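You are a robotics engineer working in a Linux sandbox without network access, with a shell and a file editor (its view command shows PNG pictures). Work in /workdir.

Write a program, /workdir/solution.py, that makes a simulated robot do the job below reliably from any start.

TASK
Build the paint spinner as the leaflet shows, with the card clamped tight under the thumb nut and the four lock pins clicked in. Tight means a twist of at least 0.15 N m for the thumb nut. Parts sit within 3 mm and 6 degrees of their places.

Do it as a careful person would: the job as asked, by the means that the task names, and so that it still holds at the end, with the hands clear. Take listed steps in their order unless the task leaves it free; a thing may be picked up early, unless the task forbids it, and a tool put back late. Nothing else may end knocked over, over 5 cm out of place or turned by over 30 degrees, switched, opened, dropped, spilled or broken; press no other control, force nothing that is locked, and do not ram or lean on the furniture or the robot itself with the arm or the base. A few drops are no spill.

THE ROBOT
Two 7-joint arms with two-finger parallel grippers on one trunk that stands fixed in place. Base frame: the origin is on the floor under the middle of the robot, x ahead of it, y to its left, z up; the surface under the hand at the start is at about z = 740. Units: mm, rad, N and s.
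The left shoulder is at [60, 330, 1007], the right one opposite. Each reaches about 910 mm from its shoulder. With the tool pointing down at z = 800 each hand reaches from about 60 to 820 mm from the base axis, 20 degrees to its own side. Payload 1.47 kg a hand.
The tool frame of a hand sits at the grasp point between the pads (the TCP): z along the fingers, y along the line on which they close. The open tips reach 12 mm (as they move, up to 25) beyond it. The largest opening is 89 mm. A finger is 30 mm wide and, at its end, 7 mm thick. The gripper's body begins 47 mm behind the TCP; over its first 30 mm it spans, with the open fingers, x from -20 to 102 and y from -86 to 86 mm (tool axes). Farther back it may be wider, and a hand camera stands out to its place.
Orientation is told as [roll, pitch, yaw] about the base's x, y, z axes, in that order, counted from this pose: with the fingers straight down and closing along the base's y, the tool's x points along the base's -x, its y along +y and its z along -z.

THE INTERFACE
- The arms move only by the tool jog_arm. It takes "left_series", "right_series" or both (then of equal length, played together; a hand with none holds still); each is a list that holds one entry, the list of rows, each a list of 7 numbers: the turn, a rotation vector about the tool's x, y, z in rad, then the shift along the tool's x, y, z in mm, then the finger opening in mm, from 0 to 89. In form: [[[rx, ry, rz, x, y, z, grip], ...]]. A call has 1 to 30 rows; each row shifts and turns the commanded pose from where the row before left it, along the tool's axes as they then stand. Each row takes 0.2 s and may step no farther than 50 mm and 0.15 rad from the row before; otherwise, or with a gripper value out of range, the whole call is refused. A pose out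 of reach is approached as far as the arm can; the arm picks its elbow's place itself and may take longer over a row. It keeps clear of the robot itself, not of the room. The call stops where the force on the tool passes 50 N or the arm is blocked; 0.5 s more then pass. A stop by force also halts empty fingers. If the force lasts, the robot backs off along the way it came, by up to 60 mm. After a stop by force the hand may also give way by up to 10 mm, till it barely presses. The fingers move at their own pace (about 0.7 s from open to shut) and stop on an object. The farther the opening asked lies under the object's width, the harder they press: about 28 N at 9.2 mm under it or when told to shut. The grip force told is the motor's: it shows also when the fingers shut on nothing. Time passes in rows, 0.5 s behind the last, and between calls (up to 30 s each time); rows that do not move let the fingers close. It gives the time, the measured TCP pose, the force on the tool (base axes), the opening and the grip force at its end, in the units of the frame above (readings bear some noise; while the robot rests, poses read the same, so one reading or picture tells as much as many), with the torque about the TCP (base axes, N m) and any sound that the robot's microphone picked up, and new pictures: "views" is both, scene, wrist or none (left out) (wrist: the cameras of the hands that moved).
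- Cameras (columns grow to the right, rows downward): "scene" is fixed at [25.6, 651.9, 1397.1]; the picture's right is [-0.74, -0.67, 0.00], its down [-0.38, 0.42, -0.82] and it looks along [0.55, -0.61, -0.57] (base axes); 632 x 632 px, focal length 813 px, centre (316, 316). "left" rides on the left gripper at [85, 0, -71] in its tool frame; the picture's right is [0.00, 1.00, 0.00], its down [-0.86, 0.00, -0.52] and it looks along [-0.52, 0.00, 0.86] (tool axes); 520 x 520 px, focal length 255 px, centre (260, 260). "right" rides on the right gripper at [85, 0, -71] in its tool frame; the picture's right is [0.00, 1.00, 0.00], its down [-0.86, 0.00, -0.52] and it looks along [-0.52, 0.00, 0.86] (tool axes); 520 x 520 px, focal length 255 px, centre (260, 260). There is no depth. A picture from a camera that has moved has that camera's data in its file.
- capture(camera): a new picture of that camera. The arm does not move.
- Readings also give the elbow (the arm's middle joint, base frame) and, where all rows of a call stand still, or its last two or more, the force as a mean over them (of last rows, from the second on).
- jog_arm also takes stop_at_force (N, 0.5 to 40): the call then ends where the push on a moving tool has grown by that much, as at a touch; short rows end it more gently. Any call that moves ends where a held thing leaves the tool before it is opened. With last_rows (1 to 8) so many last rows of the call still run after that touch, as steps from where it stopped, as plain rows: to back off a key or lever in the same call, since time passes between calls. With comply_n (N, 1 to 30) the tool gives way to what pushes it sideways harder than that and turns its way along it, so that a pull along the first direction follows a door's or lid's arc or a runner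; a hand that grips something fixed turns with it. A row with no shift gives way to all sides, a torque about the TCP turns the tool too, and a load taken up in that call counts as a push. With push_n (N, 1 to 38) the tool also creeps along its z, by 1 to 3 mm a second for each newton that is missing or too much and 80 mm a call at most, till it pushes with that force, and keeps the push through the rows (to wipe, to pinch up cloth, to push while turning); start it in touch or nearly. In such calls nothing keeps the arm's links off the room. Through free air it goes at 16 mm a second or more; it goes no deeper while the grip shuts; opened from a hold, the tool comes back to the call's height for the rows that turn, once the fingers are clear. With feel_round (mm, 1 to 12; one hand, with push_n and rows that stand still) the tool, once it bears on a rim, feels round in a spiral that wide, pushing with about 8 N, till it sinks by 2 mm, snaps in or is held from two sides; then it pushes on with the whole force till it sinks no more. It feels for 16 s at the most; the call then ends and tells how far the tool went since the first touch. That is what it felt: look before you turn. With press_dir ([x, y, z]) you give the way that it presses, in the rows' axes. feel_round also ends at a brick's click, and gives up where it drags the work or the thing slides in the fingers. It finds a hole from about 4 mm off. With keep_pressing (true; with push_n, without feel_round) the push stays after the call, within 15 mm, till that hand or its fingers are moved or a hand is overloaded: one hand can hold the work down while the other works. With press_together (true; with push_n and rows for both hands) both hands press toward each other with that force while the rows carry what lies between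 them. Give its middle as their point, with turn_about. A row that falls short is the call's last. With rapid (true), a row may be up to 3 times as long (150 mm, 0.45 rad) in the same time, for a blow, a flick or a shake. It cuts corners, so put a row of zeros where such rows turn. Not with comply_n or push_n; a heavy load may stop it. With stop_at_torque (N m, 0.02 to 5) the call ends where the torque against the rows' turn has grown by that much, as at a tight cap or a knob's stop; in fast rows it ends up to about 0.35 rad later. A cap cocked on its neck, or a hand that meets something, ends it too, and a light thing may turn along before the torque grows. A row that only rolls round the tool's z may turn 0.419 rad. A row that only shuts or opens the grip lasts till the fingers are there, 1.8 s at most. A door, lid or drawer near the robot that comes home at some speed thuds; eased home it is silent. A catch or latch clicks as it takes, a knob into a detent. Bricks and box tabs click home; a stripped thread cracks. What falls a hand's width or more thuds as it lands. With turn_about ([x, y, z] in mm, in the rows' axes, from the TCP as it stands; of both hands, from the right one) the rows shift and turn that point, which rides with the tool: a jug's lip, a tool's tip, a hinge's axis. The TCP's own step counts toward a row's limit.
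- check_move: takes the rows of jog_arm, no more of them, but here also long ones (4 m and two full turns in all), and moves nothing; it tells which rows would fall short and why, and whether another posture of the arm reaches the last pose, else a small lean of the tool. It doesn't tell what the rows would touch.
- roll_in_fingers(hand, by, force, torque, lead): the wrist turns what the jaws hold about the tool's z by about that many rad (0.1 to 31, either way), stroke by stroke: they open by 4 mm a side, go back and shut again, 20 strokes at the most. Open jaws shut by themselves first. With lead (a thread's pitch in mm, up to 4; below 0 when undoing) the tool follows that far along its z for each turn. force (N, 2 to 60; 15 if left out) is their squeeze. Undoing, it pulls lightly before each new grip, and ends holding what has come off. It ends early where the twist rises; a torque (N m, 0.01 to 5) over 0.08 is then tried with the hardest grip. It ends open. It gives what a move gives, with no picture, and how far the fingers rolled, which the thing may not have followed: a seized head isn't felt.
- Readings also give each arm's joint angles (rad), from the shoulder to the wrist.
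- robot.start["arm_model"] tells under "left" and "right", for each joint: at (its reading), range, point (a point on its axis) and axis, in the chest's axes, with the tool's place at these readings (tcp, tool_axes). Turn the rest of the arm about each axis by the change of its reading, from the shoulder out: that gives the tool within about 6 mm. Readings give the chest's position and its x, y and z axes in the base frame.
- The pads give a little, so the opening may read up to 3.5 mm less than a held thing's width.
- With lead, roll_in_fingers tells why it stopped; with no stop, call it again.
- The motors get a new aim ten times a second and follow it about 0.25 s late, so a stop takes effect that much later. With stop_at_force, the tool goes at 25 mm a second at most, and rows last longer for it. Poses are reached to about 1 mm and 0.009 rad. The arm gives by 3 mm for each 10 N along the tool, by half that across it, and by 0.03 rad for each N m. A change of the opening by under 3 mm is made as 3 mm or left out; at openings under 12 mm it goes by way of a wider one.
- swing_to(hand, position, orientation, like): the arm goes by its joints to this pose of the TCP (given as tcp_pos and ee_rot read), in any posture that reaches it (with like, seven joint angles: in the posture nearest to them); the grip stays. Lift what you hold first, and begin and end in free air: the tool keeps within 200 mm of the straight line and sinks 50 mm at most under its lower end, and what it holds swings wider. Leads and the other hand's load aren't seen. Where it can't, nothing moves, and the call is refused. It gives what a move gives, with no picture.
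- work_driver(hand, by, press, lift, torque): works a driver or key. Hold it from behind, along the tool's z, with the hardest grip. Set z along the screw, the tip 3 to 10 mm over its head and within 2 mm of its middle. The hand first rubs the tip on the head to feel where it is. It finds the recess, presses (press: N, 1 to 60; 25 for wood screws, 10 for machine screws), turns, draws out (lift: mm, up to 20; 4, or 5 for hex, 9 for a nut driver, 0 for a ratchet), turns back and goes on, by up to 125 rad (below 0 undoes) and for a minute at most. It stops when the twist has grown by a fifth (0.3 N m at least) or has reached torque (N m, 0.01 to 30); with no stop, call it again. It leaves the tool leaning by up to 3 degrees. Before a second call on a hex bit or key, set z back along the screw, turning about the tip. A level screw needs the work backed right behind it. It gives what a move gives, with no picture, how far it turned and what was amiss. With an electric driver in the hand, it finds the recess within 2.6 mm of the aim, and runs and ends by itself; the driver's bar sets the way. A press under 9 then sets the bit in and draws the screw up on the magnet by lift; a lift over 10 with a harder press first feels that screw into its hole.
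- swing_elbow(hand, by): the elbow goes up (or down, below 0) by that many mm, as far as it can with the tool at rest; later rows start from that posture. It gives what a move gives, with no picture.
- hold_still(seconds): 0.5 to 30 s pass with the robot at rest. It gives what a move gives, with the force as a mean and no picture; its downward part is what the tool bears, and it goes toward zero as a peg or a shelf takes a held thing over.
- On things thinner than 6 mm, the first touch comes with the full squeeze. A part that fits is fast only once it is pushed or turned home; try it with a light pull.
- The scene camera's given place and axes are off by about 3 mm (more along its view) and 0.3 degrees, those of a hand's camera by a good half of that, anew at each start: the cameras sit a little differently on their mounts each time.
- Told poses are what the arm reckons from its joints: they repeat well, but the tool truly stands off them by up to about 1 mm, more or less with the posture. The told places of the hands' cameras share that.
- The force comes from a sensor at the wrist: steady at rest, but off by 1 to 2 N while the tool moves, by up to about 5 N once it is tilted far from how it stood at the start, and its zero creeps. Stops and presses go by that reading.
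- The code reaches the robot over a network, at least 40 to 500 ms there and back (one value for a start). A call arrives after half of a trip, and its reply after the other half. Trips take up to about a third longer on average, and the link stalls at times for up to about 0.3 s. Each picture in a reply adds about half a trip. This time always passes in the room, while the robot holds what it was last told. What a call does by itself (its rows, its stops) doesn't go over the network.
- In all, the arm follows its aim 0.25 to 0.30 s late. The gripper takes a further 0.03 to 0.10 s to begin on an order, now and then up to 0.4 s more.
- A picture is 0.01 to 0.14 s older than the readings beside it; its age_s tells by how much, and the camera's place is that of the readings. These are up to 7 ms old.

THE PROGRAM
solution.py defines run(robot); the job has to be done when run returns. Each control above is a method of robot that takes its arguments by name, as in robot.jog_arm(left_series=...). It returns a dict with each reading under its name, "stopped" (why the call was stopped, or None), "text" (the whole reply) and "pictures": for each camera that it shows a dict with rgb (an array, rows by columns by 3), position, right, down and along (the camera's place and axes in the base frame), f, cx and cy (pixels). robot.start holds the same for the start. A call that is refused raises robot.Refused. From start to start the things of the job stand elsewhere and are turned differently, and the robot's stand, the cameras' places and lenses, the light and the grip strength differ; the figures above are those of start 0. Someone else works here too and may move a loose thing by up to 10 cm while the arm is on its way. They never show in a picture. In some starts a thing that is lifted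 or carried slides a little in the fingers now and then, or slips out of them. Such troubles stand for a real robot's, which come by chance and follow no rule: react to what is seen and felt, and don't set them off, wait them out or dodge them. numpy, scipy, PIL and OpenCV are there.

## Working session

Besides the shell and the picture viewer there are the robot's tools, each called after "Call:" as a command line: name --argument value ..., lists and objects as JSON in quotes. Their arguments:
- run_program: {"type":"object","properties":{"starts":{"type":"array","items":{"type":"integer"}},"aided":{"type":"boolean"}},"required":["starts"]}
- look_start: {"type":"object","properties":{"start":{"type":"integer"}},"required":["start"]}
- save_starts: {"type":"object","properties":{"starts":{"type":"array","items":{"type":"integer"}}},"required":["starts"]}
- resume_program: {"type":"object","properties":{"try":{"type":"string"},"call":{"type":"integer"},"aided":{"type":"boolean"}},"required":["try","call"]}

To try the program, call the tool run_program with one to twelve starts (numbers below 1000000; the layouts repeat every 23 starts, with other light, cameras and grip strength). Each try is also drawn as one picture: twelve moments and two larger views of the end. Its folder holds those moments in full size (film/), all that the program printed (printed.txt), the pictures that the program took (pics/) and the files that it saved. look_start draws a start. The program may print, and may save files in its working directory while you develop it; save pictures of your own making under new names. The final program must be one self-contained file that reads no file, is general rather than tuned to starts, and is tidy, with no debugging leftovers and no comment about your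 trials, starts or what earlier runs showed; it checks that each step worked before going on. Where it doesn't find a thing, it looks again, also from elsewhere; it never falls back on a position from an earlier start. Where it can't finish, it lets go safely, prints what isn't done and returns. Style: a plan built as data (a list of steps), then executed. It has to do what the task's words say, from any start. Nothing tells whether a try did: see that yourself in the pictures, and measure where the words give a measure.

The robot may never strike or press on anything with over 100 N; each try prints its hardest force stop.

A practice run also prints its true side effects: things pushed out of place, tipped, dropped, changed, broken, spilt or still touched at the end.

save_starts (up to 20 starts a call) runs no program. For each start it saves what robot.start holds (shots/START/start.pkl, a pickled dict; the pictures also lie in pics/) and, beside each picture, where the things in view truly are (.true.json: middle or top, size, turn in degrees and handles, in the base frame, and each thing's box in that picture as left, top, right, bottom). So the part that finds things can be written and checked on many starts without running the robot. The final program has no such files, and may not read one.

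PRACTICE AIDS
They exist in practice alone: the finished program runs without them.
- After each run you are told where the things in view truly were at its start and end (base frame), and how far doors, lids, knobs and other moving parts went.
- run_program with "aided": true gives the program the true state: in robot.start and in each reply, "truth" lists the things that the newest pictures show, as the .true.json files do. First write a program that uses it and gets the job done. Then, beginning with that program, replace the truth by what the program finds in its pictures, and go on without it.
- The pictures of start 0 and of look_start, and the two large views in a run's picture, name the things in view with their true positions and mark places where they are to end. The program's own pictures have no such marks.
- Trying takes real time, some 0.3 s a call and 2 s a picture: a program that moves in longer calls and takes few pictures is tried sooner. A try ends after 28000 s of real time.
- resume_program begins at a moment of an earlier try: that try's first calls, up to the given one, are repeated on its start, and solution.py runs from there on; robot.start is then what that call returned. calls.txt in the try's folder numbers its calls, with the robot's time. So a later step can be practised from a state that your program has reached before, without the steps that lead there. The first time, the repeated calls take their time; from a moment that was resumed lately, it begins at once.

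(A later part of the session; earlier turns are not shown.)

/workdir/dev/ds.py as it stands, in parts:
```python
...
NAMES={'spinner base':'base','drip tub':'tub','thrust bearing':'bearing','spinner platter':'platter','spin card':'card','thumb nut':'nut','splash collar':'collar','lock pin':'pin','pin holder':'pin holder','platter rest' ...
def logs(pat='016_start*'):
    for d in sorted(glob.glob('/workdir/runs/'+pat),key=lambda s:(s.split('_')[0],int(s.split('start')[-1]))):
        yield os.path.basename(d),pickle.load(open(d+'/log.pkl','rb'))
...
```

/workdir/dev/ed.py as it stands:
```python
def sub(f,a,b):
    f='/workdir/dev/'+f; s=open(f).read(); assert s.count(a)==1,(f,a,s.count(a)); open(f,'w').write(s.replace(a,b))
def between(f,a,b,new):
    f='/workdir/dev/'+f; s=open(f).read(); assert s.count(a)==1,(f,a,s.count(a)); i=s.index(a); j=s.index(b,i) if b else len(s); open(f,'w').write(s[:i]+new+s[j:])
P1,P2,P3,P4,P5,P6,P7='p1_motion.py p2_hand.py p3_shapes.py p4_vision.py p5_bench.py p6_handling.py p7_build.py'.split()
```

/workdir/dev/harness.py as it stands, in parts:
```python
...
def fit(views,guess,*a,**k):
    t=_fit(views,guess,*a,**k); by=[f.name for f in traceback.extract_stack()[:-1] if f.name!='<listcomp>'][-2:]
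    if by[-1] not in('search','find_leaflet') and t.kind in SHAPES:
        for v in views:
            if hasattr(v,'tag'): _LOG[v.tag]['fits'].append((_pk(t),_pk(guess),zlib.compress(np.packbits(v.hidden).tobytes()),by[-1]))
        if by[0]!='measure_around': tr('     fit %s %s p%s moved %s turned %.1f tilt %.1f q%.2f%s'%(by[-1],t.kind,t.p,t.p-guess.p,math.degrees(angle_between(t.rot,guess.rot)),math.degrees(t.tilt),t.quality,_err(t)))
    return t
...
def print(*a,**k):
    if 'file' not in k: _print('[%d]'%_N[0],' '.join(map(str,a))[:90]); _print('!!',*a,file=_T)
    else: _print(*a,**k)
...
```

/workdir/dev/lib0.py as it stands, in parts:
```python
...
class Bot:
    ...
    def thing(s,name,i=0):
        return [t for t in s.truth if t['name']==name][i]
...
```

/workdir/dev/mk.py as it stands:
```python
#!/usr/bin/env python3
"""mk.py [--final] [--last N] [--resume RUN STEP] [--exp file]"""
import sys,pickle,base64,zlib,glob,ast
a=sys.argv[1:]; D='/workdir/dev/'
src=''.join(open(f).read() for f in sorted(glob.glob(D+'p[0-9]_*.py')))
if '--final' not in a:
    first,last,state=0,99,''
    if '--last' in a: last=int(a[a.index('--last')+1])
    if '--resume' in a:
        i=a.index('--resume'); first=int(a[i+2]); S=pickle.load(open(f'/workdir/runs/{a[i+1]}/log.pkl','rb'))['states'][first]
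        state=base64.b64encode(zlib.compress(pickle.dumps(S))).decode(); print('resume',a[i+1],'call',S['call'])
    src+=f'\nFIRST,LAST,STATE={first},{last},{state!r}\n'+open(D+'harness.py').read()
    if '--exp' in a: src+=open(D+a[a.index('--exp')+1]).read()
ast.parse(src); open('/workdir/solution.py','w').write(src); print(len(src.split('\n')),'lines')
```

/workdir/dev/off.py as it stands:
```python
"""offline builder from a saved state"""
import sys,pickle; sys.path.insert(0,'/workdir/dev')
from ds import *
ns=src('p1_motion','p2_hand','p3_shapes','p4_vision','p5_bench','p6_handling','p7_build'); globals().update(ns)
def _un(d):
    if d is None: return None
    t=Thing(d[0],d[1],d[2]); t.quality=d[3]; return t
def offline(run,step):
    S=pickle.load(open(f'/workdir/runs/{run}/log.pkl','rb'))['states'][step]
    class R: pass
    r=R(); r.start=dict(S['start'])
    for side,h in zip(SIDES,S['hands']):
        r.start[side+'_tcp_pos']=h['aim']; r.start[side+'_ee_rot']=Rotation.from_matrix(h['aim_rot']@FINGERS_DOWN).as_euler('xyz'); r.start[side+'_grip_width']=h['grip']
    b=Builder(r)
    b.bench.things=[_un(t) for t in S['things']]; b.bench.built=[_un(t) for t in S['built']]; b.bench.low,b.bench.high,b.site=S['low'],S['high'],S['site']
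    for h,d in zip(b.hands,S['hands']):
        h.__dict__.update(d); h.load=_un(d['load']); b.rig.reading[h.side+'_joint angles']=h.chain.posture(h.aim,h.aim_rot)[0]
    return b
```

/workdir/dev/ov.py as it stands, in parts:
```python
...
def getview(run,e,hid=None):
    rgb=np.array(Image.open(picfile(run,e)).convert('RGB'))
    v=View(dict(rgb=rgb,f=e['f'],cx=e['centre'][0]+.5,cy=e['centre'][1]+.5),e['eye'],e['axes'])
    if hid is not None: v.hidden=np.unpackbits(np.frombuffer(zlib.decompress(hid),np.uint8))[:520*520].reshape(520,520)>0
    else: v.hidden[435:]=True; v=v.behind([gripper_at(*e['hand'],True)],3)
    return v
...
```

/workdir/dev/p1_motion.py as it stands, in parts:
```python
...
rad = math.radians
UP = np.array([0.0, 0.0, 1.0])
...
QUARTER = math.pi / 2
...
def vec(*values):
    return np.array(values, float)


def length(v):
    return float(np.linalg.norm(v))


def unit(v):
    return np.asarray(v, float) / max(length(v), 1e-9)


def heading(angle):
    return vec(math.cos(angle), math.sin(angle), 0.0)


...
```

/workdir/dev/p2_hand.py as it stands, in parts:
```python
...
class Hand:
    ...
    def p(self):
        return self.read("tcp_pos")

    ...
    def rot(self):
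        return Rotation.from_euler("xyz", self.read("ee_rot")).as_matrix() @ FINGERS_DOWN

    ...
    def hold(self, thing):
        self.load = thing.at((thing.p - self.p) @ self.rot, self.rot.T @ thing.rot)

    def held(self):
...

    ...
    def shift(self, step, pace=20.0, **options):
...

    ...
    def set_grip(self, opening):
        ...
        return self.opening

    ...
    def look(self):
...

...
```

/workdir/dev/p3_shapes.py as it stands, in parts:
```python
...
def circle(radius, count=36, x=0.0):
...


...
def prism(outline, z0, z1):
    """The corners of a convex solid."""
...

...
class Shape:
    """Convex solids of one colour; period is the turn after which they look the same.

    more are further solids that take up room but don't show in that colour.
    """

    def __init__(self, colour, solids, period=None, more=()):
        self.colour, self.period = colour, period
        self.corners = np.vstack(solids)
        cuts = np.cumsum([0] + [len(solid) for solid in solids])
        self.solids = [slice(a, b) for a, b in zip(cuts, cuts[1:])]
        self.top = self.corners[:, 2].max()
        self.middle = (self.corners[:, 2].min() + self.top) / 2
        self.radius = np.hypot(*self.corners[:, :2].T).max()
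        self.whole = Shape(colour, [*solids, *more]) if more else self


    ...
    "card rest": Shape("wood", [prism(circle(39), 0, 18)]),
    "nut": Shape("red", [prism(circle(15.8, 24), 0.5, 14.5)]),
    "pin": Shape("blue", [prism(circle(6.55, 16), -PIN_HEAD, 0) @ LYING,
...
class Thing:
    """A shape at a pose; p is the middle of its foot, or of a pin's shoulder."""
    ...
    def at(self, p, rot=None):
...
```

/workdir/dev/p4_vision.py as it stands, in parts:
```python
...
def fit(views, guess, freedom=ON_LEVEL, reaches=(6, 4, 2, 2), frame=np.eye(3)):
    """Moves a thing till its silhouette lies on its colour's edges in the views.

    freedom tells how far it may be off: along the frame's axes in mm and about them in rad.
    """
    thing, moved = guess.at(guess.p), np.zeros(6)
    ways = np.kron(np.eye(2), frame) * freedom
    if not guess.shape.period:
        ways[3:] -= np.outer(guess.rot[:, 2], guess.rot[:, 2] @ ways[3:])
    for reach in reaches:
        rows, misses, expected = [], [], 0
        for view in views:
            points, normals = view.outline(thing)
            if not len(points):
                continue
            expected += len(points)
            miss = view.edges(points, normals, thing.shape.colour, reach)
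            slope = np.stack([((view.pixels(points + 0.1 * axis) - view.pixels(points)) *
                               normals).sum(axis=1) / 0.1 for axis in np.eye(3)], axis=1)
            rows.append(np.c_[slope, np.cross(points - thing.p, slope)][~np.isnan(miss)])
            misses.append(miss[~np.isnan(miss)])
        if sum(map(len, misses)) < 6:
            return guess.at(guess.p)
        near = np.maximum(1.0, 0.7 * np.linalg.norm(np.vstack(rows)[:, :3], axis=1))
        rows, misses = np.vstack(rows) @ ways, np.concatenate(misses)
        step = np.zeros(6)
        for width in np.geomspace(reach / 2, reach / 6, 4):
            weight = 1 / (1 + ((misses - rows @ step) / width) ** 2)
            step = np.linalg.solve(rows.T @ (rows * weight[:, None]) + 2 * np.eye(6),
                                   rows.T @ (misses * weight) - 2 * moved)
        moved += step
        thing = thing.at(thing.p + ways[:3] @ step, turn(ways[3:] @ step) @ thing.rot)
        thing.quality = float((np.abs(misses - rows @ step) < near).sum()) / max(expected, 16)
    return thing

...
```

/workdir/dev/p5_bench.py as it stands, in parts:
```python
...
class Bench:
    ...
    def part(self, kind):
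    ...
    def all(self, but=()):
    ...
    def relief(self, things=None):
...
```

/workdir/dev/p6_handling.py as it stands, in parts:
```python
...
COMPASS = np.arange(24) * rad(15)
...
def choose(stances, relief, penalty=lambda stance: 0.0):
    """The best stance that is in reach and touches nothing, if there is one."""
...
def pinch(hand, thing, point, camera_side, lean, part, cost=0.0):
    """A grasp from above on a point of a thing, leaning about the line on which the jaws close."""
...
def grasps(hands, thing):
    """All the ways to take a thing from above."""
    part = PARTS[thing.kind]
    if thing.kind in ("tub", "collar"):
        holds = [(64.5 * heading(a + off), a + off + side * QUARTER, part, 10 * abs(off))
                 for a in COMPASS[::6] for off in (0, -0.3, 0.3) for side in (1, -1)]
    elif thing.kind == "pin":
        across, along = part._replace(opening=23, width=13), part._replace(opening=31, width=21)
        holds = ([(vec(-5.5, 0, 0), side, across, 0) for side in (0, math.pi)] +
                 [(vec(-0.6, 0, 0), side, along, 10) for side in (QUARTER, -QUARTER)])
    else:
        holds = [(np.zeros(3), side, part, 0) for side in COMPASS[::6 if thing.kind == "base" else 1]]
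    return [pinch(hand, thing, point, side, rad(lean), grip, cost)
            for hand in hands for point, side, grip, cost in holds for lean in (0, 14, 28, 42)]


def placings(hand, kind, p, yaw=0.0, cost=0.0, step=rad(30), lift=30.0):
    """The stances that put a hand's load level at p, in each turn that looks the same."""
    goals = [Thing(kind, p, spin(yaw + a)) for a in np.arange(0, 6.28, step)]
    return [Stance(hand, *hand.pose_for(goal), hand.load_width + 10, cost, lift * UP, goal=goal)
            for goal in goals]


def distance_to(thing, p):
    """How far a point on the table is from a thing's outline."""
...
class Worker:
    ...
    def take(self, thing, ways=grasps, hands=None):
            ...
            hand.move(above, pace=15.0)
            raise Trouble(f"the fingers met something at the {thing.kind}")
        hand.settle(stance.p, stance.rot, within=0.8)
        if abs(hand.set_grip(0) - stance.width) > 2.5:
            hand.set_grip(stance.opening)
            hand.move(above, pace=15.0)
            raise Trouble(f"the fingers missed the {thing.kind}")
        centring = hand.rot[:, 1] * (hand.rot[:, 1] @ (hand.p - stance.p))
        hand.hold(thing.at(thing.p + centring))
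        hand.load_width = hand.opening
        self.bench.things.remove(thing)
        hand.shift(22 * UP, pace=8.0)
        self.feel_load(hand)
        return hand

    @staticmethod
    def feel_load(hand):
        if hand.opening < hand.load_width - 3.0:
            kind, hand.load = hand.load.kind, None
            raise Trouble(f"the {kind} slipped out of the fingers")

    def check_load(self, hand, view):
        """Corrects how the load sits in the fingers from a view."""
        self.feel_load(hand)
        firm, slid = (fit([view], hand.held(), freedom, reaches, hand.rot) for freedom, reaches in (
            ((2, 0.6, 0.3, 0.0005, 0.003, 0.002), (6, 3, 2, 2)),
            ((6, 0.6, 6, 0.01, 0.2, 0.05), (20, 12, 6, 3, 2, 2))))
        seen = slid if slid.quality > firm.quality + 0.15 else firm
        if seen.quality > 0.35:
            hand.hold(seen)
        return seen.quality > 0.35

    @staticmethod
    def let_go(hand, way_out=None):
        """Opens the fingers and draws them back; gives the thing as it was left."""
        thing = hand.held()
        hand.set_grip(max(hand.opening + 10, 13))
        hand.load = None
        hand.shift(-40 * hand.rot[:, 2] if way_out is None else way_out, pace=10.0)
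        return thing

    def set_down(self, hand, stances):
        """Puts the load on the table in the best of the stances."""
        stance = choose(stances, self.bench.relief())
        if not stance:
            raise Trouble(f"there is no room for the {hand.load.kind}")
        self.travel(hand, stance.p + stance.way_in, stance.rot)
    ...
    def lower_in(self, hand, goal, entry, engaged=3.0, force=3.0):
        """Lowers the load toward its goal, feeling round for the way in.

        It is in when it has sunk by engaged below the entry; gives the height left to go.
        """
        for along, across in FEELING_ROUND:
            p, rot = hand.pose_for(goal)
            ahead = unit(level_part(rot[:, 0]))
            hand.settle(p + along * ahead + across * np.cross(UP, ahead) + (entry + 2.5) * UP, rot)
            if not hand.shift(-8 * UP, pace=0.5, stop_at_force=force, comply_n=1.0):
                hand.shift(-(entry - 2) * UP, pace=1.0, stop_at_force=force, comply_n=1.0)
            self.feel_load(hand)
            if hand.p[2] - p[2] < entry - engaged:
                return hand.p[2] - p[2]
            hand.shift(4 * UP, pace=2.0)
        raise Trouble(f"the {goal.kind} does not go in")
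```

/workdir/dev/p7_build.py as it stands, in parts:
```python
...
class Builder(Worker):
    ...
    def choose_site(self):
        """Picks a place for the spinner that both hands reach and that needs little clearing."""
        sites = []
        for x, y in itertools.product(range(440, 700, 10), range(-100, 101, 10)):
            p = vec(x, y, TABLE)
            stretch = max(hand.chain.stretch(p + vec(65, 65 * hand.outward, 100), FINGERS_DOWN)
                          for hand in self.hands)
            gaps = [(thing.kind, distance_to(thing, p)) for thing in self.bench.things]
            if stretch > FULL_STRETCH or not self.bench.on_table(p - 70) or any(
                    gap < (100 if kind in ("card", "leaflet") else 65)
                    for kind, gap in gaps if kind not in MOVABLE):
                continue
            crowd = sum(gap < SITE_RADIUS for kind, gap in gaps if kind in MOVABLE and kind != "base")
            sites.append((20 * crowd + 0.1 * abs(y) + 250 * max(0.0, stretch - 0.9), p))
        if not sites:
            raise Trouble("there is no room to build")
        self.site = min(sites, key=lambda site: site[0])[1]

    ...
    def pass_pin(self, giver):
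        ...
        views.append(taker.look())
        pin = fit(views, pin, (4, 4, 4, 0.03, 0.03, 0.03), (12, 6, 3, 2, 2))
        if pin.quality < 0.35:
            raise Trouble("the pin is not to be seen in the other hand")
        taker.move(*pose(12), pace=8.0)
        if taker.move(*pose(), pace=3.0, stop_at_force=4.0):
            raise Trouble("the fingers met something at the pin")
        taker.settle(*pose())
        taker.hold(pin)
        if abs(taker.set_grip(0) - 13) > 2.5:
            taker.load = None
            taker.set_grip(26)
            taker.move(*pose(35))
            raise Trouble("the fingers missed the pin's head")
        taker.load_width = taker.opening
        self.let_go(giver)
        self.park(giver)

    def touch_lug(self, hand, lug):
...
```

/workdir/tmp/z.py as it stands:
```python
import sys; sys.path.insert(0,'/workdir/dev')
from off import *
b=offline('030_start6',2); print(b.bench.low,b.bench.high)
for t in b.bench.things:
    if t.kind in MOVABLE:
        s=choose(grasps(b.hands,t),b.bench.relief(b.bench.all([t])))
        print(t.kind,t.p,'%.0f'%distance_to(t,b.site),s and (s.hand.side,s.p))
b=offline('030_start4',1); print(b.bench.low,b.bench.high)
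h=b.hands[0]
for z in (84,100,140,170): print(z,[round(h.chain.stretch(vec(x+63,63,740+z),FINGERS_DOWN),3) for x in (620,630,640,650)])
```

View /workdir/tmp/a.png

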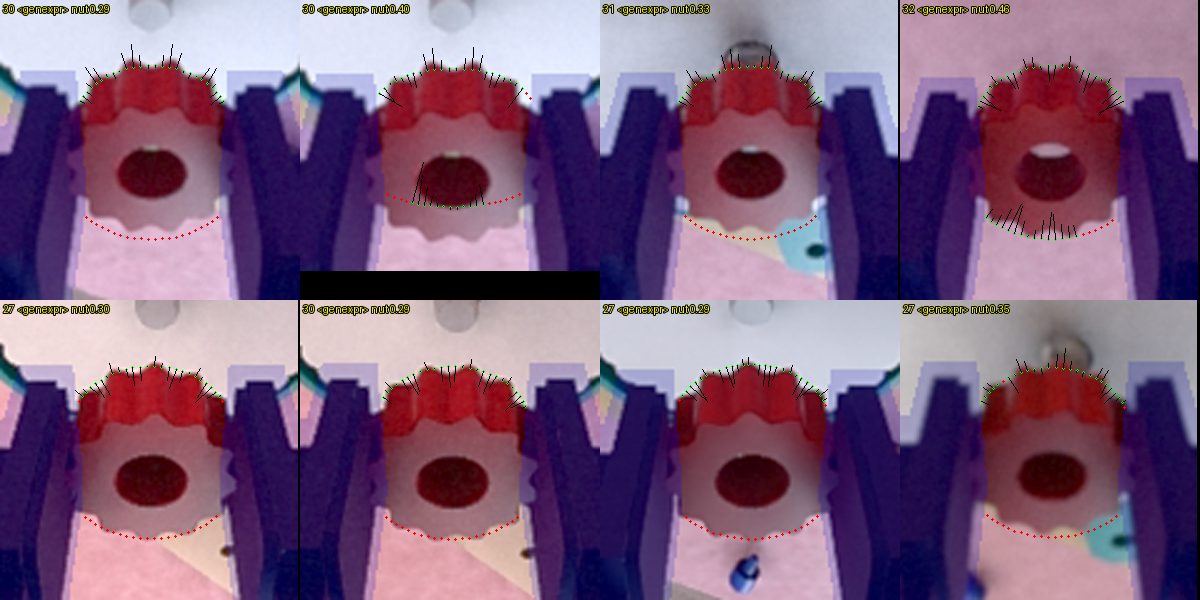

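```bash
cd /workdir; python3 tmp/z.py; grep thing runs/030_start4/trace.txt | cut -c1-70; grep "thing\|site" runs/030_start6/trace.txt | cut -c1-70; cat dev/t_sur.py | head -20; ls shots/4 shots/4/pics
```

```text
[ 380. -615.] [1045.  600.]
tub [743.85 275.19 740.  ] 268 ('left', array([681.83, 292.9 , 778.  ]))
collar [ 679.42 -303.44  740.  ] 214 ('right', array([ 623.27, -335.18,  786.  ]))
base [654.98 -21.24 740.  ] 6 ('right', array([654.98, -21.24, 789.34]))
platter [543.07 221.91 740.  ] 207 ('left', array([543.07, 221.91, 784.  ]))
nut [ 461.27 -352.06  740.  ] 331 ('right', array([ 461.27, -352.06,  767.63]))
pin [547.9  -24.01 746.6 ] 33 None
pin [608.76  89.14 746.6 ] 110 ('left', array([603.59,  87.25, 767.  ]))
pin [437.2  -52.38 746.6 ] 142 ('right', array([441.25, -56.1 , 767.  ]))
pin [ 412.49 -266.37  746.6 ] 288 ('right', array([ 413.55, -271.77,  767.  ]))
bearing [506.92 347.96 740.  ] 375 ('left', array([506.92, 347.96, 766.95]))
[ 430. -610.] [1045.  605.]
84 [0.933, 0.947, 0.961, 0.975]
100 [0.935, 0.95, 0.964, 0.978]
140 [0.946, 0.959, 0.973, 0.987]
170 [0.956, 0.969, 0.983, 0.997]
   thing leaflet [961.06 -52.07 740.  ] yaw -3 q0.70 
   thing tub [733.98 129.61 740.  ] yaw -3 q0.78  err [-0.   0.6  0. ]
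   thing collar [ 740.12 -246.28  740.  ] yaw -11 q0.61  err [-1.9 -1.
   thing base [731.74 -47.33 740.  ] yaw 0 q1.00  err [-0.3 -0.3  0. ]
   thing card [ 492.37 -177.82  758.  ] yaw 0 q1.00  err [-1.6  0.2 -0
   thing card rest [ 492.37 -177.82  740.  ] yaw 0 q0.00  err [-1.6  0
   thing platter [685.66 324.91 740.  ] yaw 0 q0.89  err [-1.3 -0.1  0
   thing pin holder [556.28   0.67 740.  ] yaw -90 q0.84  err [1.3 0.7
   thing platter rest [554.6  175.77 740.  ] yaw 0 q0.88  err [-0.4  0
   thing nut [ 523.13 -340.46  740.  ] yaw 0 q0.75  err [-1.9  0.5  0.
   thing pin [617.03  -2.54 746.6 ] yaw -145 q0.87  err [ 1.6  0.8 -0.
   thing pin [ 600.39 -300.46  746.6 ] yaw -39 q0.84  err [-2.1 -1.1 -
   thing pin [618.98 148.93 746.6 ] yaw -31 q0.83  err [ 0.4  1.3 -0.4
   thing pin [480.9  255.06 746.6 ] yaw 41 q0.72  err [-0.6  0.6 -0.4]
   thing bearing [726.93 291.14 740.  ] yaw 0 q0.40  err [-2.1  1.1  0
   thing leaflet [ 898.15 -108.27  740.  ] yaw -3 q0.51 
   thing tub [743.85 275.19 740.  ] yaw -16 q0.95  err [0.9 1.2 0. ] t
   thing collar [ 679.42 -303.44  740.  ] yaw 29 q0.64  err [-1.6  0.6
   thing base [654.98 -21.24 740.  ] yaw 0 q0.89  err [-2.   1.8  0. ]
   thing card [ 507.2  -240.59  758.  ] yaw 0 q1.00  err [-1.8  0.4 -0
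   thing card rest [ 507.2  -240.59  740.  ] yaw 0 q0.00  err [-1.8  0
   thing platter [543.07 221.91 740.  ] yaw 0 q0.94  err [1.1 0.9 0. ]
   thing pin holder [503.66 -48.59 740.  ] yaw -90 q0.96  err [-1.3  1
   thing platter rest [506.36 126.06 740.  ] yaw 0 q0.69  err [1.4 1.1
   thing nut [ 461.27 -352.06  740.  ] yaw 0 q0.85  err [-0.7  0.9  0.
   thing pin [547.9  -24.01 746.6 ] yaw 16 q0.96  err [-0.7  0.8 -0.4]
   thing pin [608.76  89.14 746.6 ] yaw 20 q0.89  err [-1.9  1.9 -0.4]
   thing pin [437.2  -52.38 746.6 ] yaw 137 q0.88  err [-1.3  1.2 -0.4
   thing pin [ 412.49 -266.37  746.6 ] yaw 101 q0.88  err [-1.4 -0.  -
   thing bearing [506.92 347.96 740.  ] yaw 0 q0.99  err [0.9 1.  0. ]
   site [590. -30. 740.]
from ds import *
import time
ns=src('p1_motion','p3_shapes','p4_vision'); globals().update(ns)
from mont import mont
MOUNT=vec(85.1,0,-71.4); a=math.asin(0.5172); CAM=np.array([[0,1,0],[-math.cos(a),0,-math.sin(a)],[-math.sin(a),0,math.cos(a)]])
def mkview(r,h,off):
    c=r['pictures'][h]; A=np.array([c['right'],c['down'],c['along']]); R=A.T@CAM; p=np.array(c['position'])-R@MOUNT
    v=View(c,p+R@(MOUNT+off),A); v.hidden[435:]=True; return v.behind([gripper_at(p,R,r['hands'][h][2],True)],3)
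bad=[]
for name,L in logs():
    t0=time.time(); off={}
    for h in SIDES:
        V=[View(r['pictures'][h],MOUNT,CAM) for t,c,r in L[:4] if c==h]
        for v in V: v.hidden[372:]=True
        f=fit(V,Thing('f',vec(0,0,0),shape=Shape('dark',fingertips(88.8))),(2,2,2,0,0,0),(12,6,3,2)); off[h]=-f.p
    V=[mkview(r,c,off[c]) for t,c,r in L[:4]]
    lo,hi=table_extent(V); where=lambda p:((p[...,:2]>lo)&(p[...,:2]<hi)).all(-1)
    lf=find_leaflet(V,where); TR=[t for _,_,r in L[:4] for t in r['truth']]
    tl=[t for t in TR if t['name']=='spinner leaflet'][0]
    print(name,lo,hi,'leaflet',lf and (lf.p[:2]-tl['centre'][:2],round(math.degrees(lf.yaw)-tl['yaw']-90,1),round(lf.quality,2)))
shots/4:
pics
start.pkl

shots/4/pics:
000_left.json
000_left.png
000_left.true.json
000_right.json
000_right.png
000_right.true.json
000_scene.json
000_scene.png
000_scene.true.json
```

```bash
cd /workdir/dev; cat > /tmp/e.py <<'EOF'
from ed import *
sub(P3,'''    more are further solids that take up room but don't show in that colour.
    """

    def __init__(self, colour, solids, period=None, more=()):
        self.colour, self.period = colour, period
''','''    more are further solids that take up room but don't show in that colour; rough is how far
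    the true outline strays from the solids'.
    """

    def __init__(self, colour, solids, period=None, more=(), rough=0.0):
        self.colour, self.period, self.rough = colour, period, rough
''')
sub(P3,'''[prism(circle(15.8, 24), 0.5, 14.5)]),''','''[prism(circle(15.8, 24), 0.5, 14.5)], rough=0.8),''')
sub(P4,'''    for reach in reaches:
        rows, misses, expected = [], [], 0
''','''    slack = guess.shape.rough * views[0].f / length(guess.p - views[0].eye)
    for reach in reaches:
        rows, misses, expected = [], [], 0
''')
sub(P4,'''thing.shape.colour, reach)
            slope''','''thing.shape.colour, reach + round(slack))
            slope''')
sub(P4,'''np.linalg.norm(np.vstack(rows)[:, :3], axis=1))
''','''np.linalg.norm(np.vstack(rows)[:, :3], axis=1)) + slack / 2
''')
sub(P4,'''np.geomspace(reach / 2, reach / 6, 4):''','''np.geomspace(reach / 2, reach / 6, 4) + slack:''')
open('t_ref.py','w').write('''import sys; sys.path.insert(0,'/workdir/dev')
from ov import *
# nut radius check on table looks and in hand
for name,d in logs('030_start[0125]'):
    for i,e in enumerate(d['log']):
        for t,g,hid,by in e['fits'][:]:
            if t[0]!='nut' or not e['truth']: continue
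            c=[x for x in e['truth'] if NAMES.get(x['name'])=='nut']
            if not c or c[0]['tilt']>1: continue
            c=np.array(c[0]['centre'],float); v=getview(name,e,hid); out=[]
            for r in (15.8,16.2,16.6):
                sh=Shape('red',[prism(circle(r,24),0.5,14.5)],rough=0.8)
                f=fit([v],Thing('nut',c-(0,0,7.5),shape=sh),(3,3,0,0,0,0),(5,3,2,2))
                out.append('%s q%.2f'%(np.round((f.p+(0,0,7.5)-c)@e['hand'][1],1)[:2],f.quality))
            print(name[-1],i,by,'d%.0f'%length(c-e['eye']),*out); break
''')
EOF
python3 /tmp/e.py 2>&1 || (cp /tmp/e.py ./_e.py; python3 _e.py; rm _e.py); python3 t_ref.py
```

```text
Traceback (most recent call last):
  File "/tmp/e.py", line 1, in <module>
    from ed import *
ModuleNotFoundError: No module named 'ed'
0 26 measure d151 [-0.1  0.6] q0.97 [-0.3  0.6] q0.88 [-0.4  0.6] q0.79
0 27 <genexpr> d126 [-0.9  0.3] q0.48 [-1.3  0.4] q0.50 [-1.8  0.3] q0.49
0 29 measure d148 [-0.1  1.2] q0.93 [-0.2  1.2] q0.79 [-0.4  1.1] q0.66
0 30 <genexpr> d126 [-1.  -0.1] q0.49 [-1.5 -0.2] q0.55 [-1.9 -0.2] q0.53
0 31 <genexpr> d127 [-0.7 -0.2] q0.48 [-1.1 -0.2] q0.54 [-1.5 -0.1] q0.53
0 32 confirm d162 [-0.1  0.4] q0.88 [-0.2  0.3] q0.74 [-0.4  0.3] q0.56
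0 33 watch_nut d152 [0.1 0.3] q0.86 [-0.1  0.4] q0.72 [-0.2  0.4] q0.59
0 34 watch_nut d160 [ 0.5 -0.3] q0.84 [ 0.4 -0.4] q0.69 [ 0.3 -0.3] q0.60
1 29 measure d152 [0.4 0.5] q0.94 [0.3 0.5] q0.88 [0.  0.5] q0.72
1 30 <genexpr> d128 [-1.1 -0.4] q0.55 [-1.5 -0.3] q0.50 [-1.9 -0.3] q0.48
1 31 <genexpr> d128 [-0.5  0. ] q0.49 [-1.   0.1] q0.47 [-1.4  0.1] q0.47
1 33 measure d151 [ 0.2 -0.2] q0.93 [ 0.  -0.3] q0.85 [-0.2 -0.2] q0.70
1 34 <genexpr> d126 [-0.8 -0.1] q0.52 [-1.2  0. ] q0.52 [-1.7 -0.1] q0.52
2 26 measure d149 [-0.4  0.2] q0.97 [-0.6  0.2] q0.86 [-0.8  0.3] q0.76
2 27 <genexpr> d123 [-1.  0.] q0.53 [-1.5  0. ] q0.50 [-1.9 -0.1] q0.51
2 28 <genexpr> d124 [-0.7  0.3] q0.45 [-1.2  0.3] q0.46 [-1.6  0.3] q0.47
2 29 confirm d159 [-0.6  0.5] q0.83 [-0.6  0.5] q0.73 [-0.8  0.5] q0.58
2 30 watch_nut d154 [-1.1  0.8] q0.86 [-1.2  0.8] q0.75 [-1.4  0.9] q0.61
2 31 watch_nut d162 [-0.7  0.8] q0.85 [-0.8  0.8] q0.69 [-0.8  0.8] q0.54
5 25 measure d155 [0.7 1.1] q0.90 [0.4 1.1] q0.90 [0.3 1. ] q0.81
5 26 <genexpr> d130 [-1.3  0.9] q0.51 [-1.7  0.9] q0.49 [-2.2  0.9] q0.51
5 27 <genexpr> d130 [-1.8  0.9] q0.47 [-2.3  0.8] q0.43 [-2.7  0.6] q0.42
5 28 confirm d167 [-0.9  1.4] q0.74 [-1.   1.3] q0.59 [-2.5  1.4] q0.53
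5 29 watch_nut d149 [0.2 0.1] q0.81 [0.1 0. ] q0.64 [-0.2  0. ] q0.56
5 30 watch_nut d158 [ 0.3 -0.3] q0.79 [ 0.1 -0.3] q0.67 [-0.1 -0.3] q0.53
```

```bash
cd /workdir/dev; cat > _e.py <<'EOF'
from ed import *
sub(P3,'circle(15.8, 24), 0.5, 14.5)], rough','circle(15.4, 24), 0.5, 14.5)], rough')
between(P6,'''    def check_load(self, hand, view):''','''    @staticmethod
    def let_go''','''    @staticmethod
    def note_load(hand, thing):
        """Measures how a thing sits in the fingers that have just shut on it."""
        seen = fit([hand.look()], thing, (2, 0.6, 0, 0, 0, 0), (5, 3, 2, 2), hand.rot)
        hand.hold(seen if seen.quality > 0.3 else thing)
        hand.load_width, hand.load.quality = hand.opening, seen.quality

    def check_load(self, hand, view):
        """Corrects from a view how far the load has slid down in the fingers, or turned in them."""
        self.feel_load(hand)
        load, clear = hand.held(), hand.load.quality
        side = hand.rot[:, 1]
        across = unit(np.cross(side, UP))
        frame = np.c_[across, side, np.cross(across, side)]
        seen = max((fit([view], load.at(load.p - slid * frame[:, 2]), (0.05, 0.2, 3, 0, 0, 0),
                        (5, 3, 2, 2), frame) for slid in (0, 3, 6, 9)),
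                   key=lambda found: found.quality - 0.01 * length(found.p - load.p))
        if seen.quality < 0.6 * clear:
            seen = fit([view], load, (6, 0.6, 6, 0.01, 0.2, 0.05), (20, 12, 6, 3, 2, 2), frame)
        if seen.quality > max(0.3, 0.6 * clear) and length(seen.p - load.p) > 1.0:
            hand.hold(seen)
            hand.load.quality = clear

''')
sub(P6,'''        hand.hold(thing.at(thing.p + centring))
        hand.load_width = hand.opening
''','''        self.note_load(hand, thing.at(thing.p + centring))
''')
sub(P7,'''        taker.hold(pin)
        if abs(taker.set_grip(0) - 13) > 2.5:
            taker.load = None
''','''        if abs(taker.set_grip(0) - 13) > 2.5:
''')
sub(P7,'''        taker.load_width = taker.opening
        self.let_go(giver)
''','''        self.let_go(giver)
        self.note_load(taker, pin)
''')
sub(P6,'''            self.feel_load(hand)
            if hand.p[2] - p[2] < entry - engaged:
                return hand.p[2] - p[2]
            hand.shift(4 * UP, pace=2.0)
''','''            self.feel_load(hand)
            if hand.held().p[2] > goal.p[2] + entry - engaged and goal.kind != "card":
                self.check_load(hand, hand.look())
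            if hand.held().p[2] < goal.p[2] + entry - engaged:
                return
            hand.shift(4 * UP, pace=2.0)
''')
sub(P6,'''below the entry; gives the height left to go.''','''below the entry.''')
between(P6,'''    elif thing.kind == "pin":
        across, along''','''def placings''','''    elif thing.kind == "pin":
        across, along = part._replace(opening=23, width=13), part._replace(opening=31, width=21)
        holds = ([(vec(-5.5, 0, 0), side, across, 0) for side in (0, math.pi)] +
                 [(vec(-0.6, 0, 0), side, along, 10) for side in (QUARTER, -QUARTER)])
    else:
        holds = [(np.zeros(3), side, part, 0) for side in COMPASS[::6 if thing.kind == "base" else 1]]
    ways = [(0, rad(lean)) for lean in (0, 14, 28, 42)]
    if thing.shape.radius < 20:
        ways += [(9, 0.0), (-9, 0.0)]
    return [pinch(hand, thing, point + off * heading(side), side, lean, grip, cost + abs(off))
            for hand in hands for point, side, grip, cost in holds for off, lean in ways]


''')
sub(P7,'range(440, 700, 10), range(-100, 101, 10)','range(440, 700, 5), range(-100, 101, 10)')
sub(P7,'vec(65, 65 * hand.outward, 100)','vec(63, 63 * hand.outward, 100)')
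sub(P7,'else 65)','else 64)')
EOF
python3 _e.py; cd ..; cat > tmp/z.py <<'EOF'
import sys; sys.path.insert(0,'/workdir/dev')
from off import *
b=offline('030_start6',2)
for t in b.bench.things:
    if t.kind=='pin':
        s=choose(grasps(b.hands,t),b.bench.relief(b.bench.all([t])))
        print(t.kind,t.p,'%.0f'%distance_to(t,b.site),s and (s.hand.side,s.p))
b=offline('030_start4',1); b.choose_site(); print(b.site)
EOF
python3 tmp/z.py; python3 dev/mk.py
```

```text
pin [547.9  -24.01 746.6 ] 33 ('right', array([551.28, -23.07, 767.  ]))
pin [608.76  89.14 746.6 ] 110 ('left', array([603.59,  87.25, 767.  ]))
pin [437.2  -52.38 746.6 ] 142 ('right', array([441.25, -56.1 , 767.  ]))
pin [ 412.49 -266.37  746.6 ] 288 ('right', array([ 413.55, -271.77,  767.  ]))
[640.   0. 740.]
1988 lines
```

Call:
run_program --starts '[1,4,6,7,8,9,10,11]' --aided true

```text
start 1: the program ran to its end; ended at 796 s after 541 calls; force stops 0; side effects: none; picture: runs/031_start1/film.png
truly, at the start (base frame, mm): spinner base middle [663.0, -125.0, 768.0], turned -176.0 degrees; drip tub middle [706.0, 91.0, 755.0], turned 66.0 degrees; thrust bearing middle [562.0, -40.0, 745.0], turned -128.0 degrees; spinner platter middle [507.0, 226.0, 757.0], turned -31.0 degrees; spin card middle [511.0, -272.0, 759.0], turned -86.0 degrees; splash collar middle [726.0, -357.0, 759.0], turned -179.0 degrees; thumb nut middle [417.0, -256.0, 747.0], turned -31.0 degrees; lock pin middle [702.0, -28.0, 747.0], turned -72.0 degrees; lock pin middle [487.0, 9.0, 747.0], turned -47.0 degrees; lock pin middle [606.0, -473.0, 747.0], turned 133.0 degrees; lock pin middle [573.0, -414.0, 747.0], turned 152.0 degrees; platter rest middle [505.0, 75.0, 749.0], turned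 -90.0 degrees; card rest middle [511.0, -272.0, 749.0], turned -86.0 degrees; pin holder middle [505.0, -100.0, 748.0], turned -90.0 degrees
truly, at the end (base frame, mm): spinner base middle [590.0, -49.0, 768.0], turned 180.0 degrees; drip tub middle [590.0, -50.0, 777.0], turned 0.0 degrees; spinner platter middle [591.0, -50.0, 801.0], turned -64.0 degrees; spin card middle [591.0, -49.0, 802.0], turned -90.0 degrees; splash collar middle [591.0, -49.0, 807.0], turned -180.0 degrees; thumb nut middle [591.0, -50.0, 810.0], turned -39.0 degrees; lock pin middle [702.0, -28.0, 747.0], turned -72.0 degrees; lock pin middle [647.0, 8.0, 797.0], turned -48.0 degrees; lock pin middle [661.0, -216.0, 747.0], turned 2.0 degrees; card rest middle [511.0, -275.0, 749.0], turned -87.0 degrees; pin holder middle [505.0, -100.0, 748.0], turned -90.0 degrees; platter rest middle [505.0, 75.0, 749.0], turned -90.0 degrees
[432] click a pin into the far right lug: the pin is not where it was
[442] click a pin into the far right lug: the right hand met something on its way
[539] click a pin into the near left lug: no hand can get at a pin
[539] click a pin into the near left lug: no hand can get at a pin
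[539] click a pin into the near left lug: no hand can get at a pin
[539] click a pin into the near left lug: no hand can get at a pin
[539] click a pin into the near left lug: no hand can get at a pin
[541] Not done: click a pin into the near left lug; click a pin into the near right lug; take th
calls 541 time 795.6

start 4: the program ran to its end; ended at 1286 s after 828 calls; force stops 0; side effects: none; picture: runs/031_start4/film.png
truly, at the start (base frame, mm): spinner base middle [732.0, -47.0, 768.0], turned 76.0 degrees; drip tub middle [734.0, 129.0, 755.0], turned -94.0 degrees; thrust bearing middle [729.0, 290.0, 745.0], turned 140.0 degrees; spinner platter middle [687.0, 325.0, 757.0], turned -81.0 degrees; spin card middle [494.0, -178.0, 759.0], turned -69.0 degrees; splash collar middle [742.0, -245.0, 759.0], turned 169.0 degrees; thumb nut middle [525.0, -341.0, 747.0], turned -138.0 degrees; lock pin middle [616.0, -3.0, 747.0], turned -146.0 degrees; lock pin middle [618.0, 148.0, 747.0], turned -31.0 degrees; lock pin middle [602.0, -299.0, 747.0], turned -40.0 degrees; card rest middle [494.0, -178.0, 749.0], turned -69.0 degrees
truly, at the end (base frame, mm): spinner base middle [640.0, 3.0, 768.0], turned 91.0 degrees; drip tub middle [639.0, 4.0, 777.0], turned 1.0 degrees; spinner platter middle [639.0, 3.0, 801.0], turned -145.0 degrees; spin card middle [640.0, 4.0, 802.0], turned -73.0 degrees; splash collar middle [639.0, 4.0, 806.0], turned -179.0 degrees; thumb nut middle [639.0, 3.0, 810.0], turned -159.0 degrees; lock pin middle [697.0, -53.0, 797.0], turned 45.0 degrees; lock pin middle [696.0, 62.0, 797.0], turned -29.0 degrees; lock pin middle [583.0, -54.0, 797.0], turned -35.0 degrees; lock pin middle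 [581.0, 60.0, 797.0], turned 32.0 degrees; card rest middle [493.0, -179.0, 749.0], turned -69.0 degrees; platter rest middle [555.0, 175.0, 749.0], turned -90.0 degrees
[239] put the thumb nut on the stud: the right hand met something on its way
[828] The paint spinner is built.
calls 828 time 1285.8

start 6: the program ran to its end; ended at 998 s after 693 calls; force stops 0; side effects: none; picture: runs/031_start6/film.png
truly, at the start (base frame, mm): spinner base middle [657.0, -23.0, 768.0], turned -92.0 degrees; drip tub middle [743.0, 274.0, 755.0], turned 164.0 degrees; thrust bearing middle [506.0, 347.0, 745.0], turned -148.0 degrees; spinner platter middle [542.0, 221.0, 757.0], turned 22.0 degrees; spin card middle [509.0, -241.0, 759.0], turned -78.0 degrees; splash collar middle [681.0, -304.0, 759.0], turned -61.0 degrees; thumb nut middle [462.0, -353.0, 747.0], turned -145.0 degrees; lock pin middle [548.0, -25.0, 747.0], turned 16.0 degrees; lock pin middle [610.0, 87.0, 747.0], turned 17.0 degrees; lock pin middle [439.0, -54.0, 747.0], turned 138.0 degrees; lock pin middle [414.0, -267.0, 747.0], turned 103.0 degrees; platter rest middle [505.0, 125.0, 749.0], turned -90.0 degrees; card rest middle [509.0, -241.0, 749.0], turned -78.0 degrees; pin holder middle [505.0, -50.0, 748.0], turned -90.0 degrees
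truly, at the end (base frame, mm): spinner base middle [592.0, -29.0, 768.0], turned -90.0 degrees; drip tub middle [592.0, -29.0, 777.0], turned 92.0 degrees; spinner platter middle [592.0, -29.0, 801.0], turned 2.0 degrees; spin card middle [592.0, -28.0, 802.0], turned -113.0 degrees; splash collar middle [592.0, -29.0, 806.0], turned 2.0 degrees; thumb nut middle [592.0, -29.0, 810.0], turned -138.0 degrees; lock pin middle [533.0, 26.0, 797.0], turned 44.0 degrees; lock pin middle [536.0, -88.0, 797.0], turned -11.0 degrees; lock pin middle [651.0, -85.0, 797.0], turned 46.0 degrees; lock pin middle [647.0, 30.0, 797.0], turned 157.0 degrees; card rest middle [511.0, -244.0, 749.0], turned -76.0 degrees; platter rest middle [505.0, 125.0, 749.0], turned -90.0 degrees; pin holder middle [505.0, -50.0, 748.0], turned -90.0 degrees
[349] click a pin into the far left lug: the pin is not where it was
[693] The paint spinner is built.
calls 693 time 998.1

start 7: the program ran to its end; ended at 1042 s after 710 calls; force stops 0; side effects: none; picture: runs/031_start7/film.png
truly, at the start (base frame, mm): spinner base middle [602.0, 65.0, 768.0], turned -91.0 degrees; drip tub middle [653.0, 231.0, 755.0], turned -14.0 degrees; thrust bearing middle [705.0, 466.0, 745.0], turned -11.0 degrees; spinner platter middle [487.0, 481.0, 757.0], turned -53.0 degrees; spin card middle [457.0, -68.0, 759.0], turned -88.0 degrees; splash collar middle [612.0, -118.0, 759.0], turned -84.0 degrees; thumb nut middle [376.0, -63.0, 747.0], turned 11.0 degrees; lock pin middle [520.0, 173.0, 747.0], turned 25.0 degrees; lock pin middle [425.0, -268.0, 747.0], turned -21.0 degrees; lock pin middle [484.0, -220.0, 747.0], turned -46.0 degrees; lock pin middle [720.0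, -18.0, 747.0], turned -54.0 degrees; card rest middle [457.0, -68.0, 749.0], turned -88.0 degrees; platter rest middle [455.0, 275.0, 749.0], turned -90.0 degrees; pin holder middle [455.0, 100.0, 748.0], turned -90.0 degrees
truly, at the end (base frame, mm): spinner base middle [555.0, 48.0, 768.0], turned -90.0 degrees; drip tub middle [555.0, 48.0, 777.0], turned -90.0 degrees; spinner platter middle [555.0, 48.0, 801.0], turned -130.0 degrees; spin card middle [554.0, 47.0, 802.0], turned -131.0 degrees; splash collar middle [555.0, 48.0, 806.0], turned -90.0 degrees; thumb nut middle [555.0, 48.0, 810.0], turned -24.0 degrees; lock pin middle [612.0, -9.0, 797.0], turned 45.0 degrees; lock pin middle [612.0, 105.0, 797.0], turned -59.0 degrees; lock pin middle [497.0, 105.0, 797.0], turned 28.0 degrees; lock pin middle [498.0, -10.0, 797.0], turned -43.0 degrees; platter rest middle [455.0, 275.0, 749.0], turned -90.0 degrees; pin holder middle [455.0, 100.0, 748.0], turned -90.0 degrees; card rest middle [456.0, -70.0, 749.0], turned -90.0 degrees; spinner leaflet middle [866.0, 187.0, 873.0], turned -91.0 degrees
[125] put the card on the stud: the right hand met something on its way
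[710] The paint spinner is built.
calls 710 time 1042.0

start 8: the program ran to its end; ended at 915 s after 576 calls; force stops 0; side effects: none; picture: runs/031_start8/film.png
truly, at the start (base frame, mm): spinner base middle [660.0, 29.0, 768.0], turned -91.0 degrees; drip tub middle [704.0, 231.0, 755.0], turned 51.0 degrees; thrust bearing middle [628.0, 385.0, 745.0], turned 92.0 degrees; spinner platter middle [516.0, 354.0, 757.0], turned -172.0 degrees; spin card middle [523.0, -137.0, 759.0], turned -101.0 degrees; splash collar middle [793.0, -130.0, 759.0], turned -102.0 degrees; thumb nut middle [586.0, -309.0, 747.0], turned 122.0 degrees; lock pin middle [515.0, 163.0, 747.0], turned -26.0 degrees; lock pin middle [517.0, 28.0, 747.0], turned 88.0 degrees; lock pin middle [459.0, 45.0, 747.0], turned 78.0 degrees; lock pin middle [784.0, 69.0, 747.0], turned -32.0 degrees; platter rest middle [555.0, 225.0, 749.0], turned -90.0 degrees; card rest middle [523.0, -137.0, 749.0], turned -101.0 degrees; pin holder middle [555.0, 50.0, 748.0], turned -90.0 degrees
truly, at the end (base frame, mm): spinner base middle [641.0, 0.0, 768.0], turned -90.0 degrees; drip tub middle [642.0, 1.0, 777.0], turned 0.0 degrees; spinner platter middle [642.0, 0.0, 801.0], turned 108.0 degrees; spin card middle [642.0, 1.0, 802.0], turned -129.0 degrees; splash collar middle [641.0, 2.0, 806.0], turned -91.0 degrees; thumb nut middle [642.0, 0.0, 810.0], turned 96.0 degrees; lock pin middle [700.0, 58.0, 797.0], turned -47.0 degrees; lock pin middle [697.0, 57.0, 751.0], turned -84.0 degrees; lock pin middle [611.0, 182.0, 747.0], turned 67.0 degrees; lock pin middle [784.0, 69.0, 747.0], turned -32.0 degrees; platter rest middle [555.0, 225.0, 749.0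], turned -90.0 degrees; card rest middle [523.0, -140.0, 749.0], turned -99.0 degrees; pin holder middle [555.0, 50.0, 748.0], turned -90.0 degrees
[409] click a pin into the far left lug: the far left pin is not in its hole
[470] click a pin into the far left lug: the far left pin is not in its hole
[573] click a pin into the far right lug: no hand can get at it
[573] click a pin into the far right lug: no hand can get at it
[573] click a pin into the far right lug: no hand can get at it
[573] click a pin into the far right lug: no hand can get at it
[573] click a pin into the far right lug: no hand can get at it
[576] Not done: click a pin into the far right lug; click a pin into the near left lug; click a 
calls 576 time 914.6

start 9: the program ran to its end; ended at 630 s after 463 calls; force stops 0; side effects: none; picture: runs/031_start9/film.png
truly, at the start (base frame, mm): spinner base middle [630.0, -44.0, 768.0], turned -174.0 degrees; drip tub middle [657.0, 193.0, 755.0], turned -103.0 degrees; thrust bearing middle [492.0, 289.0, 745.0], turned -75.0 degrees; spinner platter middle [446.0, 102.0, 765.0], turned -90.0 degrees; spin card middle [438.0, -212.0, 759.0], turned -92.0 degrees; splash collar middle [548.0, -497.0, 759.0], turned -140.0 degrees; thumb nut middle [435.0, -327.0, 747.0], turned 133.0 degrees; lock pin middle [749.0, 31.0, 747.0], turned -62.0 degrees; lock pin middle [364.0, 207.0, 747.0], turned -67.0 degrees; lock pin middle [500.0, 177.0, 747.0], turned -171.0 degrees; lock pin middle [649.0, 74.0, 747.0], turned 63.0 degrees; card rest middle [438.0, -212.0, 749.0], turned -92.0 degrees; platter rest middle [446.0, 102.0, 749.0], turned -90.0 degrees; pin holder middle [455.0, -50.0, 748.0], turned -90.0 degrees
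truly, at the end (base frame, mm): spinner base middle [552.0, -9.0, 768.0], turned 179.0 degrees; drip tub middle [552.0, -8.0, 777.0], turned -91.0 degrees; thrust bearing middle [552.0, -8.0, 779.0], turned -123.0 degrees; spinner platter middle [552.0, -8.0, 801.0], turned -35.0 degrees; spin card middle [552.0, -8.0, 802.0], turned -62.0 degrees; splash collar middle [548.0, -497.0, 759.0], turned -140.0 degrees; thumb nut middle [552.0, -8.0, 810.0], turned 180.0 degrees; lock pin middle [749.0, 31.0, 747.0], turned -62.0 degrees; lock pin middle [364.0, 207.0, 747.0], turned -67.0 degrees; lock pin middle [500.0, 177.0, 747.0], turned -171.0 degrees; lock pin middle [649.0, 74.0, 747.0], turned 63.0 degrees; card rest middle [439.0, -213.0, 749.0], turned -90.0 degrees; platter rest middle [446.0, 102.0, 749.0], turned -90.0 degrees; pin holder middle [455.0, -50.0, 748.0], turned -90.0 degrees
[286] tighten the thumb nut: the nut is not tight
[327] tighten the thumb nut: the nut is not tight
[362] tighten the thumb nut: the nut is not tight
[414] tighten the thumb nut: the nut is not tight
[462] tighten the thumb nut: the nut is not tight
[463] Not done: tighten the thumb nut; put the splash collar on the tub; click a pin into the fa
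calls 463 time 630.1

start 10: the program ran to its end; ended at 1026 s after 597 calls; force stops 0; side effects: none; picture: runs/031_start10/film.png
truly, at the start (base frame, mm): spinner base middle [610.0, -17.0, 768.0], turned -100.0 degrees; drip tub middle [656.0, 330.0, 755.0], turned -30.0 degrees; thrust bearing middle [603.0, 127.0, 745.0], turned 86.0 degrees; spinner platter middle [481.0, 371.0, 757.0], turned -114.0 degrees; spin card middle [574.0, -212.0, 759.0], turned -97.0 degrees; splash collar middle [751.0, -235.0, 759.0], turned -136.0 degrees; thumb nut middle [430.0, -66.0, 747.0], turned -47.0 degrees; lock pin middle [674.0, 108.0, 747.0], turned 7.0 degrees; lock pin middle [710.0, 72.0, 747.0], turned 26.0 degrees; lock pin middle [719.0, -95.0, 747.0], turned -141.0 degrees; lock pin middle [448.0, 26.0, 747.0], turned 124.0 degrees; platter rest middle [505.0, 175.0, 749.0], turned -90.0 degrees; pin holder middle [505.0, 0.0, 748.0], turned -90.0 degrees; card rest middle [574.0, -212.0, 749.0], turned -97.0 degrees
truly, at the end (base frame, mm): spinner base middle [592.0, -1.0, 768.0], turned -90.0 degrees; drip tub middle [592.0, -1.0, 777.0], turned -90.0 degrees; spin card middle [593.0, -1.0, 802.0], turned -102.0 degrees; splash collar middle [592.0, -1.0, 806.0], turned -90.0 degrees; thumb nut middle [592.0, -1.0, 810.0], turned -70.0 degrees; lock pin middle [534.0, 56.0, 797.0], turned 43.0 degrees; lock pin middle [649.0, 57.0, 797.0], turned -68.0 degrees; card rest middle [574.0, -215.0, 749.0], turned -95.0 degrees; platter rest middle [505.0, 175.0, 749.0], turned -90.0 degrees
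[60] put the drip tub on the boss: the left hand met something on its way
[596] click a pin into the near right lug: no hand can get at it
[596] click a pin into the near right lug: no hand can get at a pin
[596] click a pin into the near right lug: no hand can get at a pin
[596] click a pin into the near right lug: no hand can get at a pin
[596] click a pin into the near right lug: no hand can get at a pin
[597] Not done: click a pin into the near right lug; take the hands away
calls 597 time 1026.3

start 11: the program ran to its end; ended at 1059 s after 638 calls; force stops 0; side effects: none; picture: runs/031_start11/film.png
truly, at the start (base frame, mm): spinner base middle [638.0, 26.0, 768.0], turned -25.0 degrees; drip tub middle [668.0, 390.0, 755.0], turned -141.0 degrees; thrust bearing middle [532.0, 354.0, 745.0], turned 59.0 degrees; spinner platter middle [448.0, 204.0, 757.0], turned 3.0 degrees; spin card middle [564.0, -192.0, 759.0], turned -99.0 degrees; splash collar middle [742.0, -267.0, 759.0], turned 155.0 degrees; thumb nut middle [447.0, -175.0, 747.0], turned -104.0 degrees; lock pin middle [725.0, 149.0, 747.0], turned -102.0 degrees; lock pin middle [694.0, -137.0, 747.0], turned -44.0 degrees; lock pin middle [569.0, 153.0, 747.0], turned 8.0 degrees; lock pin middle [433.0, 5.0, 747.0], turned -82.0 degrees; platter rest middle [505.0, 225.0, 749.0], turned -90.0 degrees; pin holder middle [505.0, 50.0, 748.0], turned -90.0 degrees; card rest middle [564.0, -192.0, 749.0], turned -99.0 degrees
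truly, at the end (base frame, mm): spinner base middle [591.0, -1.0, 768.0], turned 0.0 degrees; drip tub middle [591.0, -2.0, 777.0], turned -180.0 degrees; spinner platter middle [591.0, -1.0, 801.0], turned -26.0 degrees; spin card middle [590.0, -1.0, 802.0], turned -106.0 degrees; splash collar middle [591.0, -2.0, 806.0], turned -180.0 degrees; thumb nut middle [591.0, -1.0, 810.0], turned -119.0 degrees; lock pin middle [533.0, 55.0, 797.0], turned 38.0 degrees; lock pin middle [648.0, -59.0, 797.0], turned 44.0 degrees; lock pin middle [648.0, 56.0, 797.0], turned -45.0 degrees; platter rest middle [505.0, 225.0, 749.0], turned -90.0 degrees; card rest middle [564.0, -195.0, 749.0], turned -97.0 degrees; pin holder middle [505.0, 50.0, 748.0], turned -90.0 degrees
[61] put the drip tub on the boss: the tub is not where it was
[638] The paint spinner is built.
calls 638 time 1058.6
```

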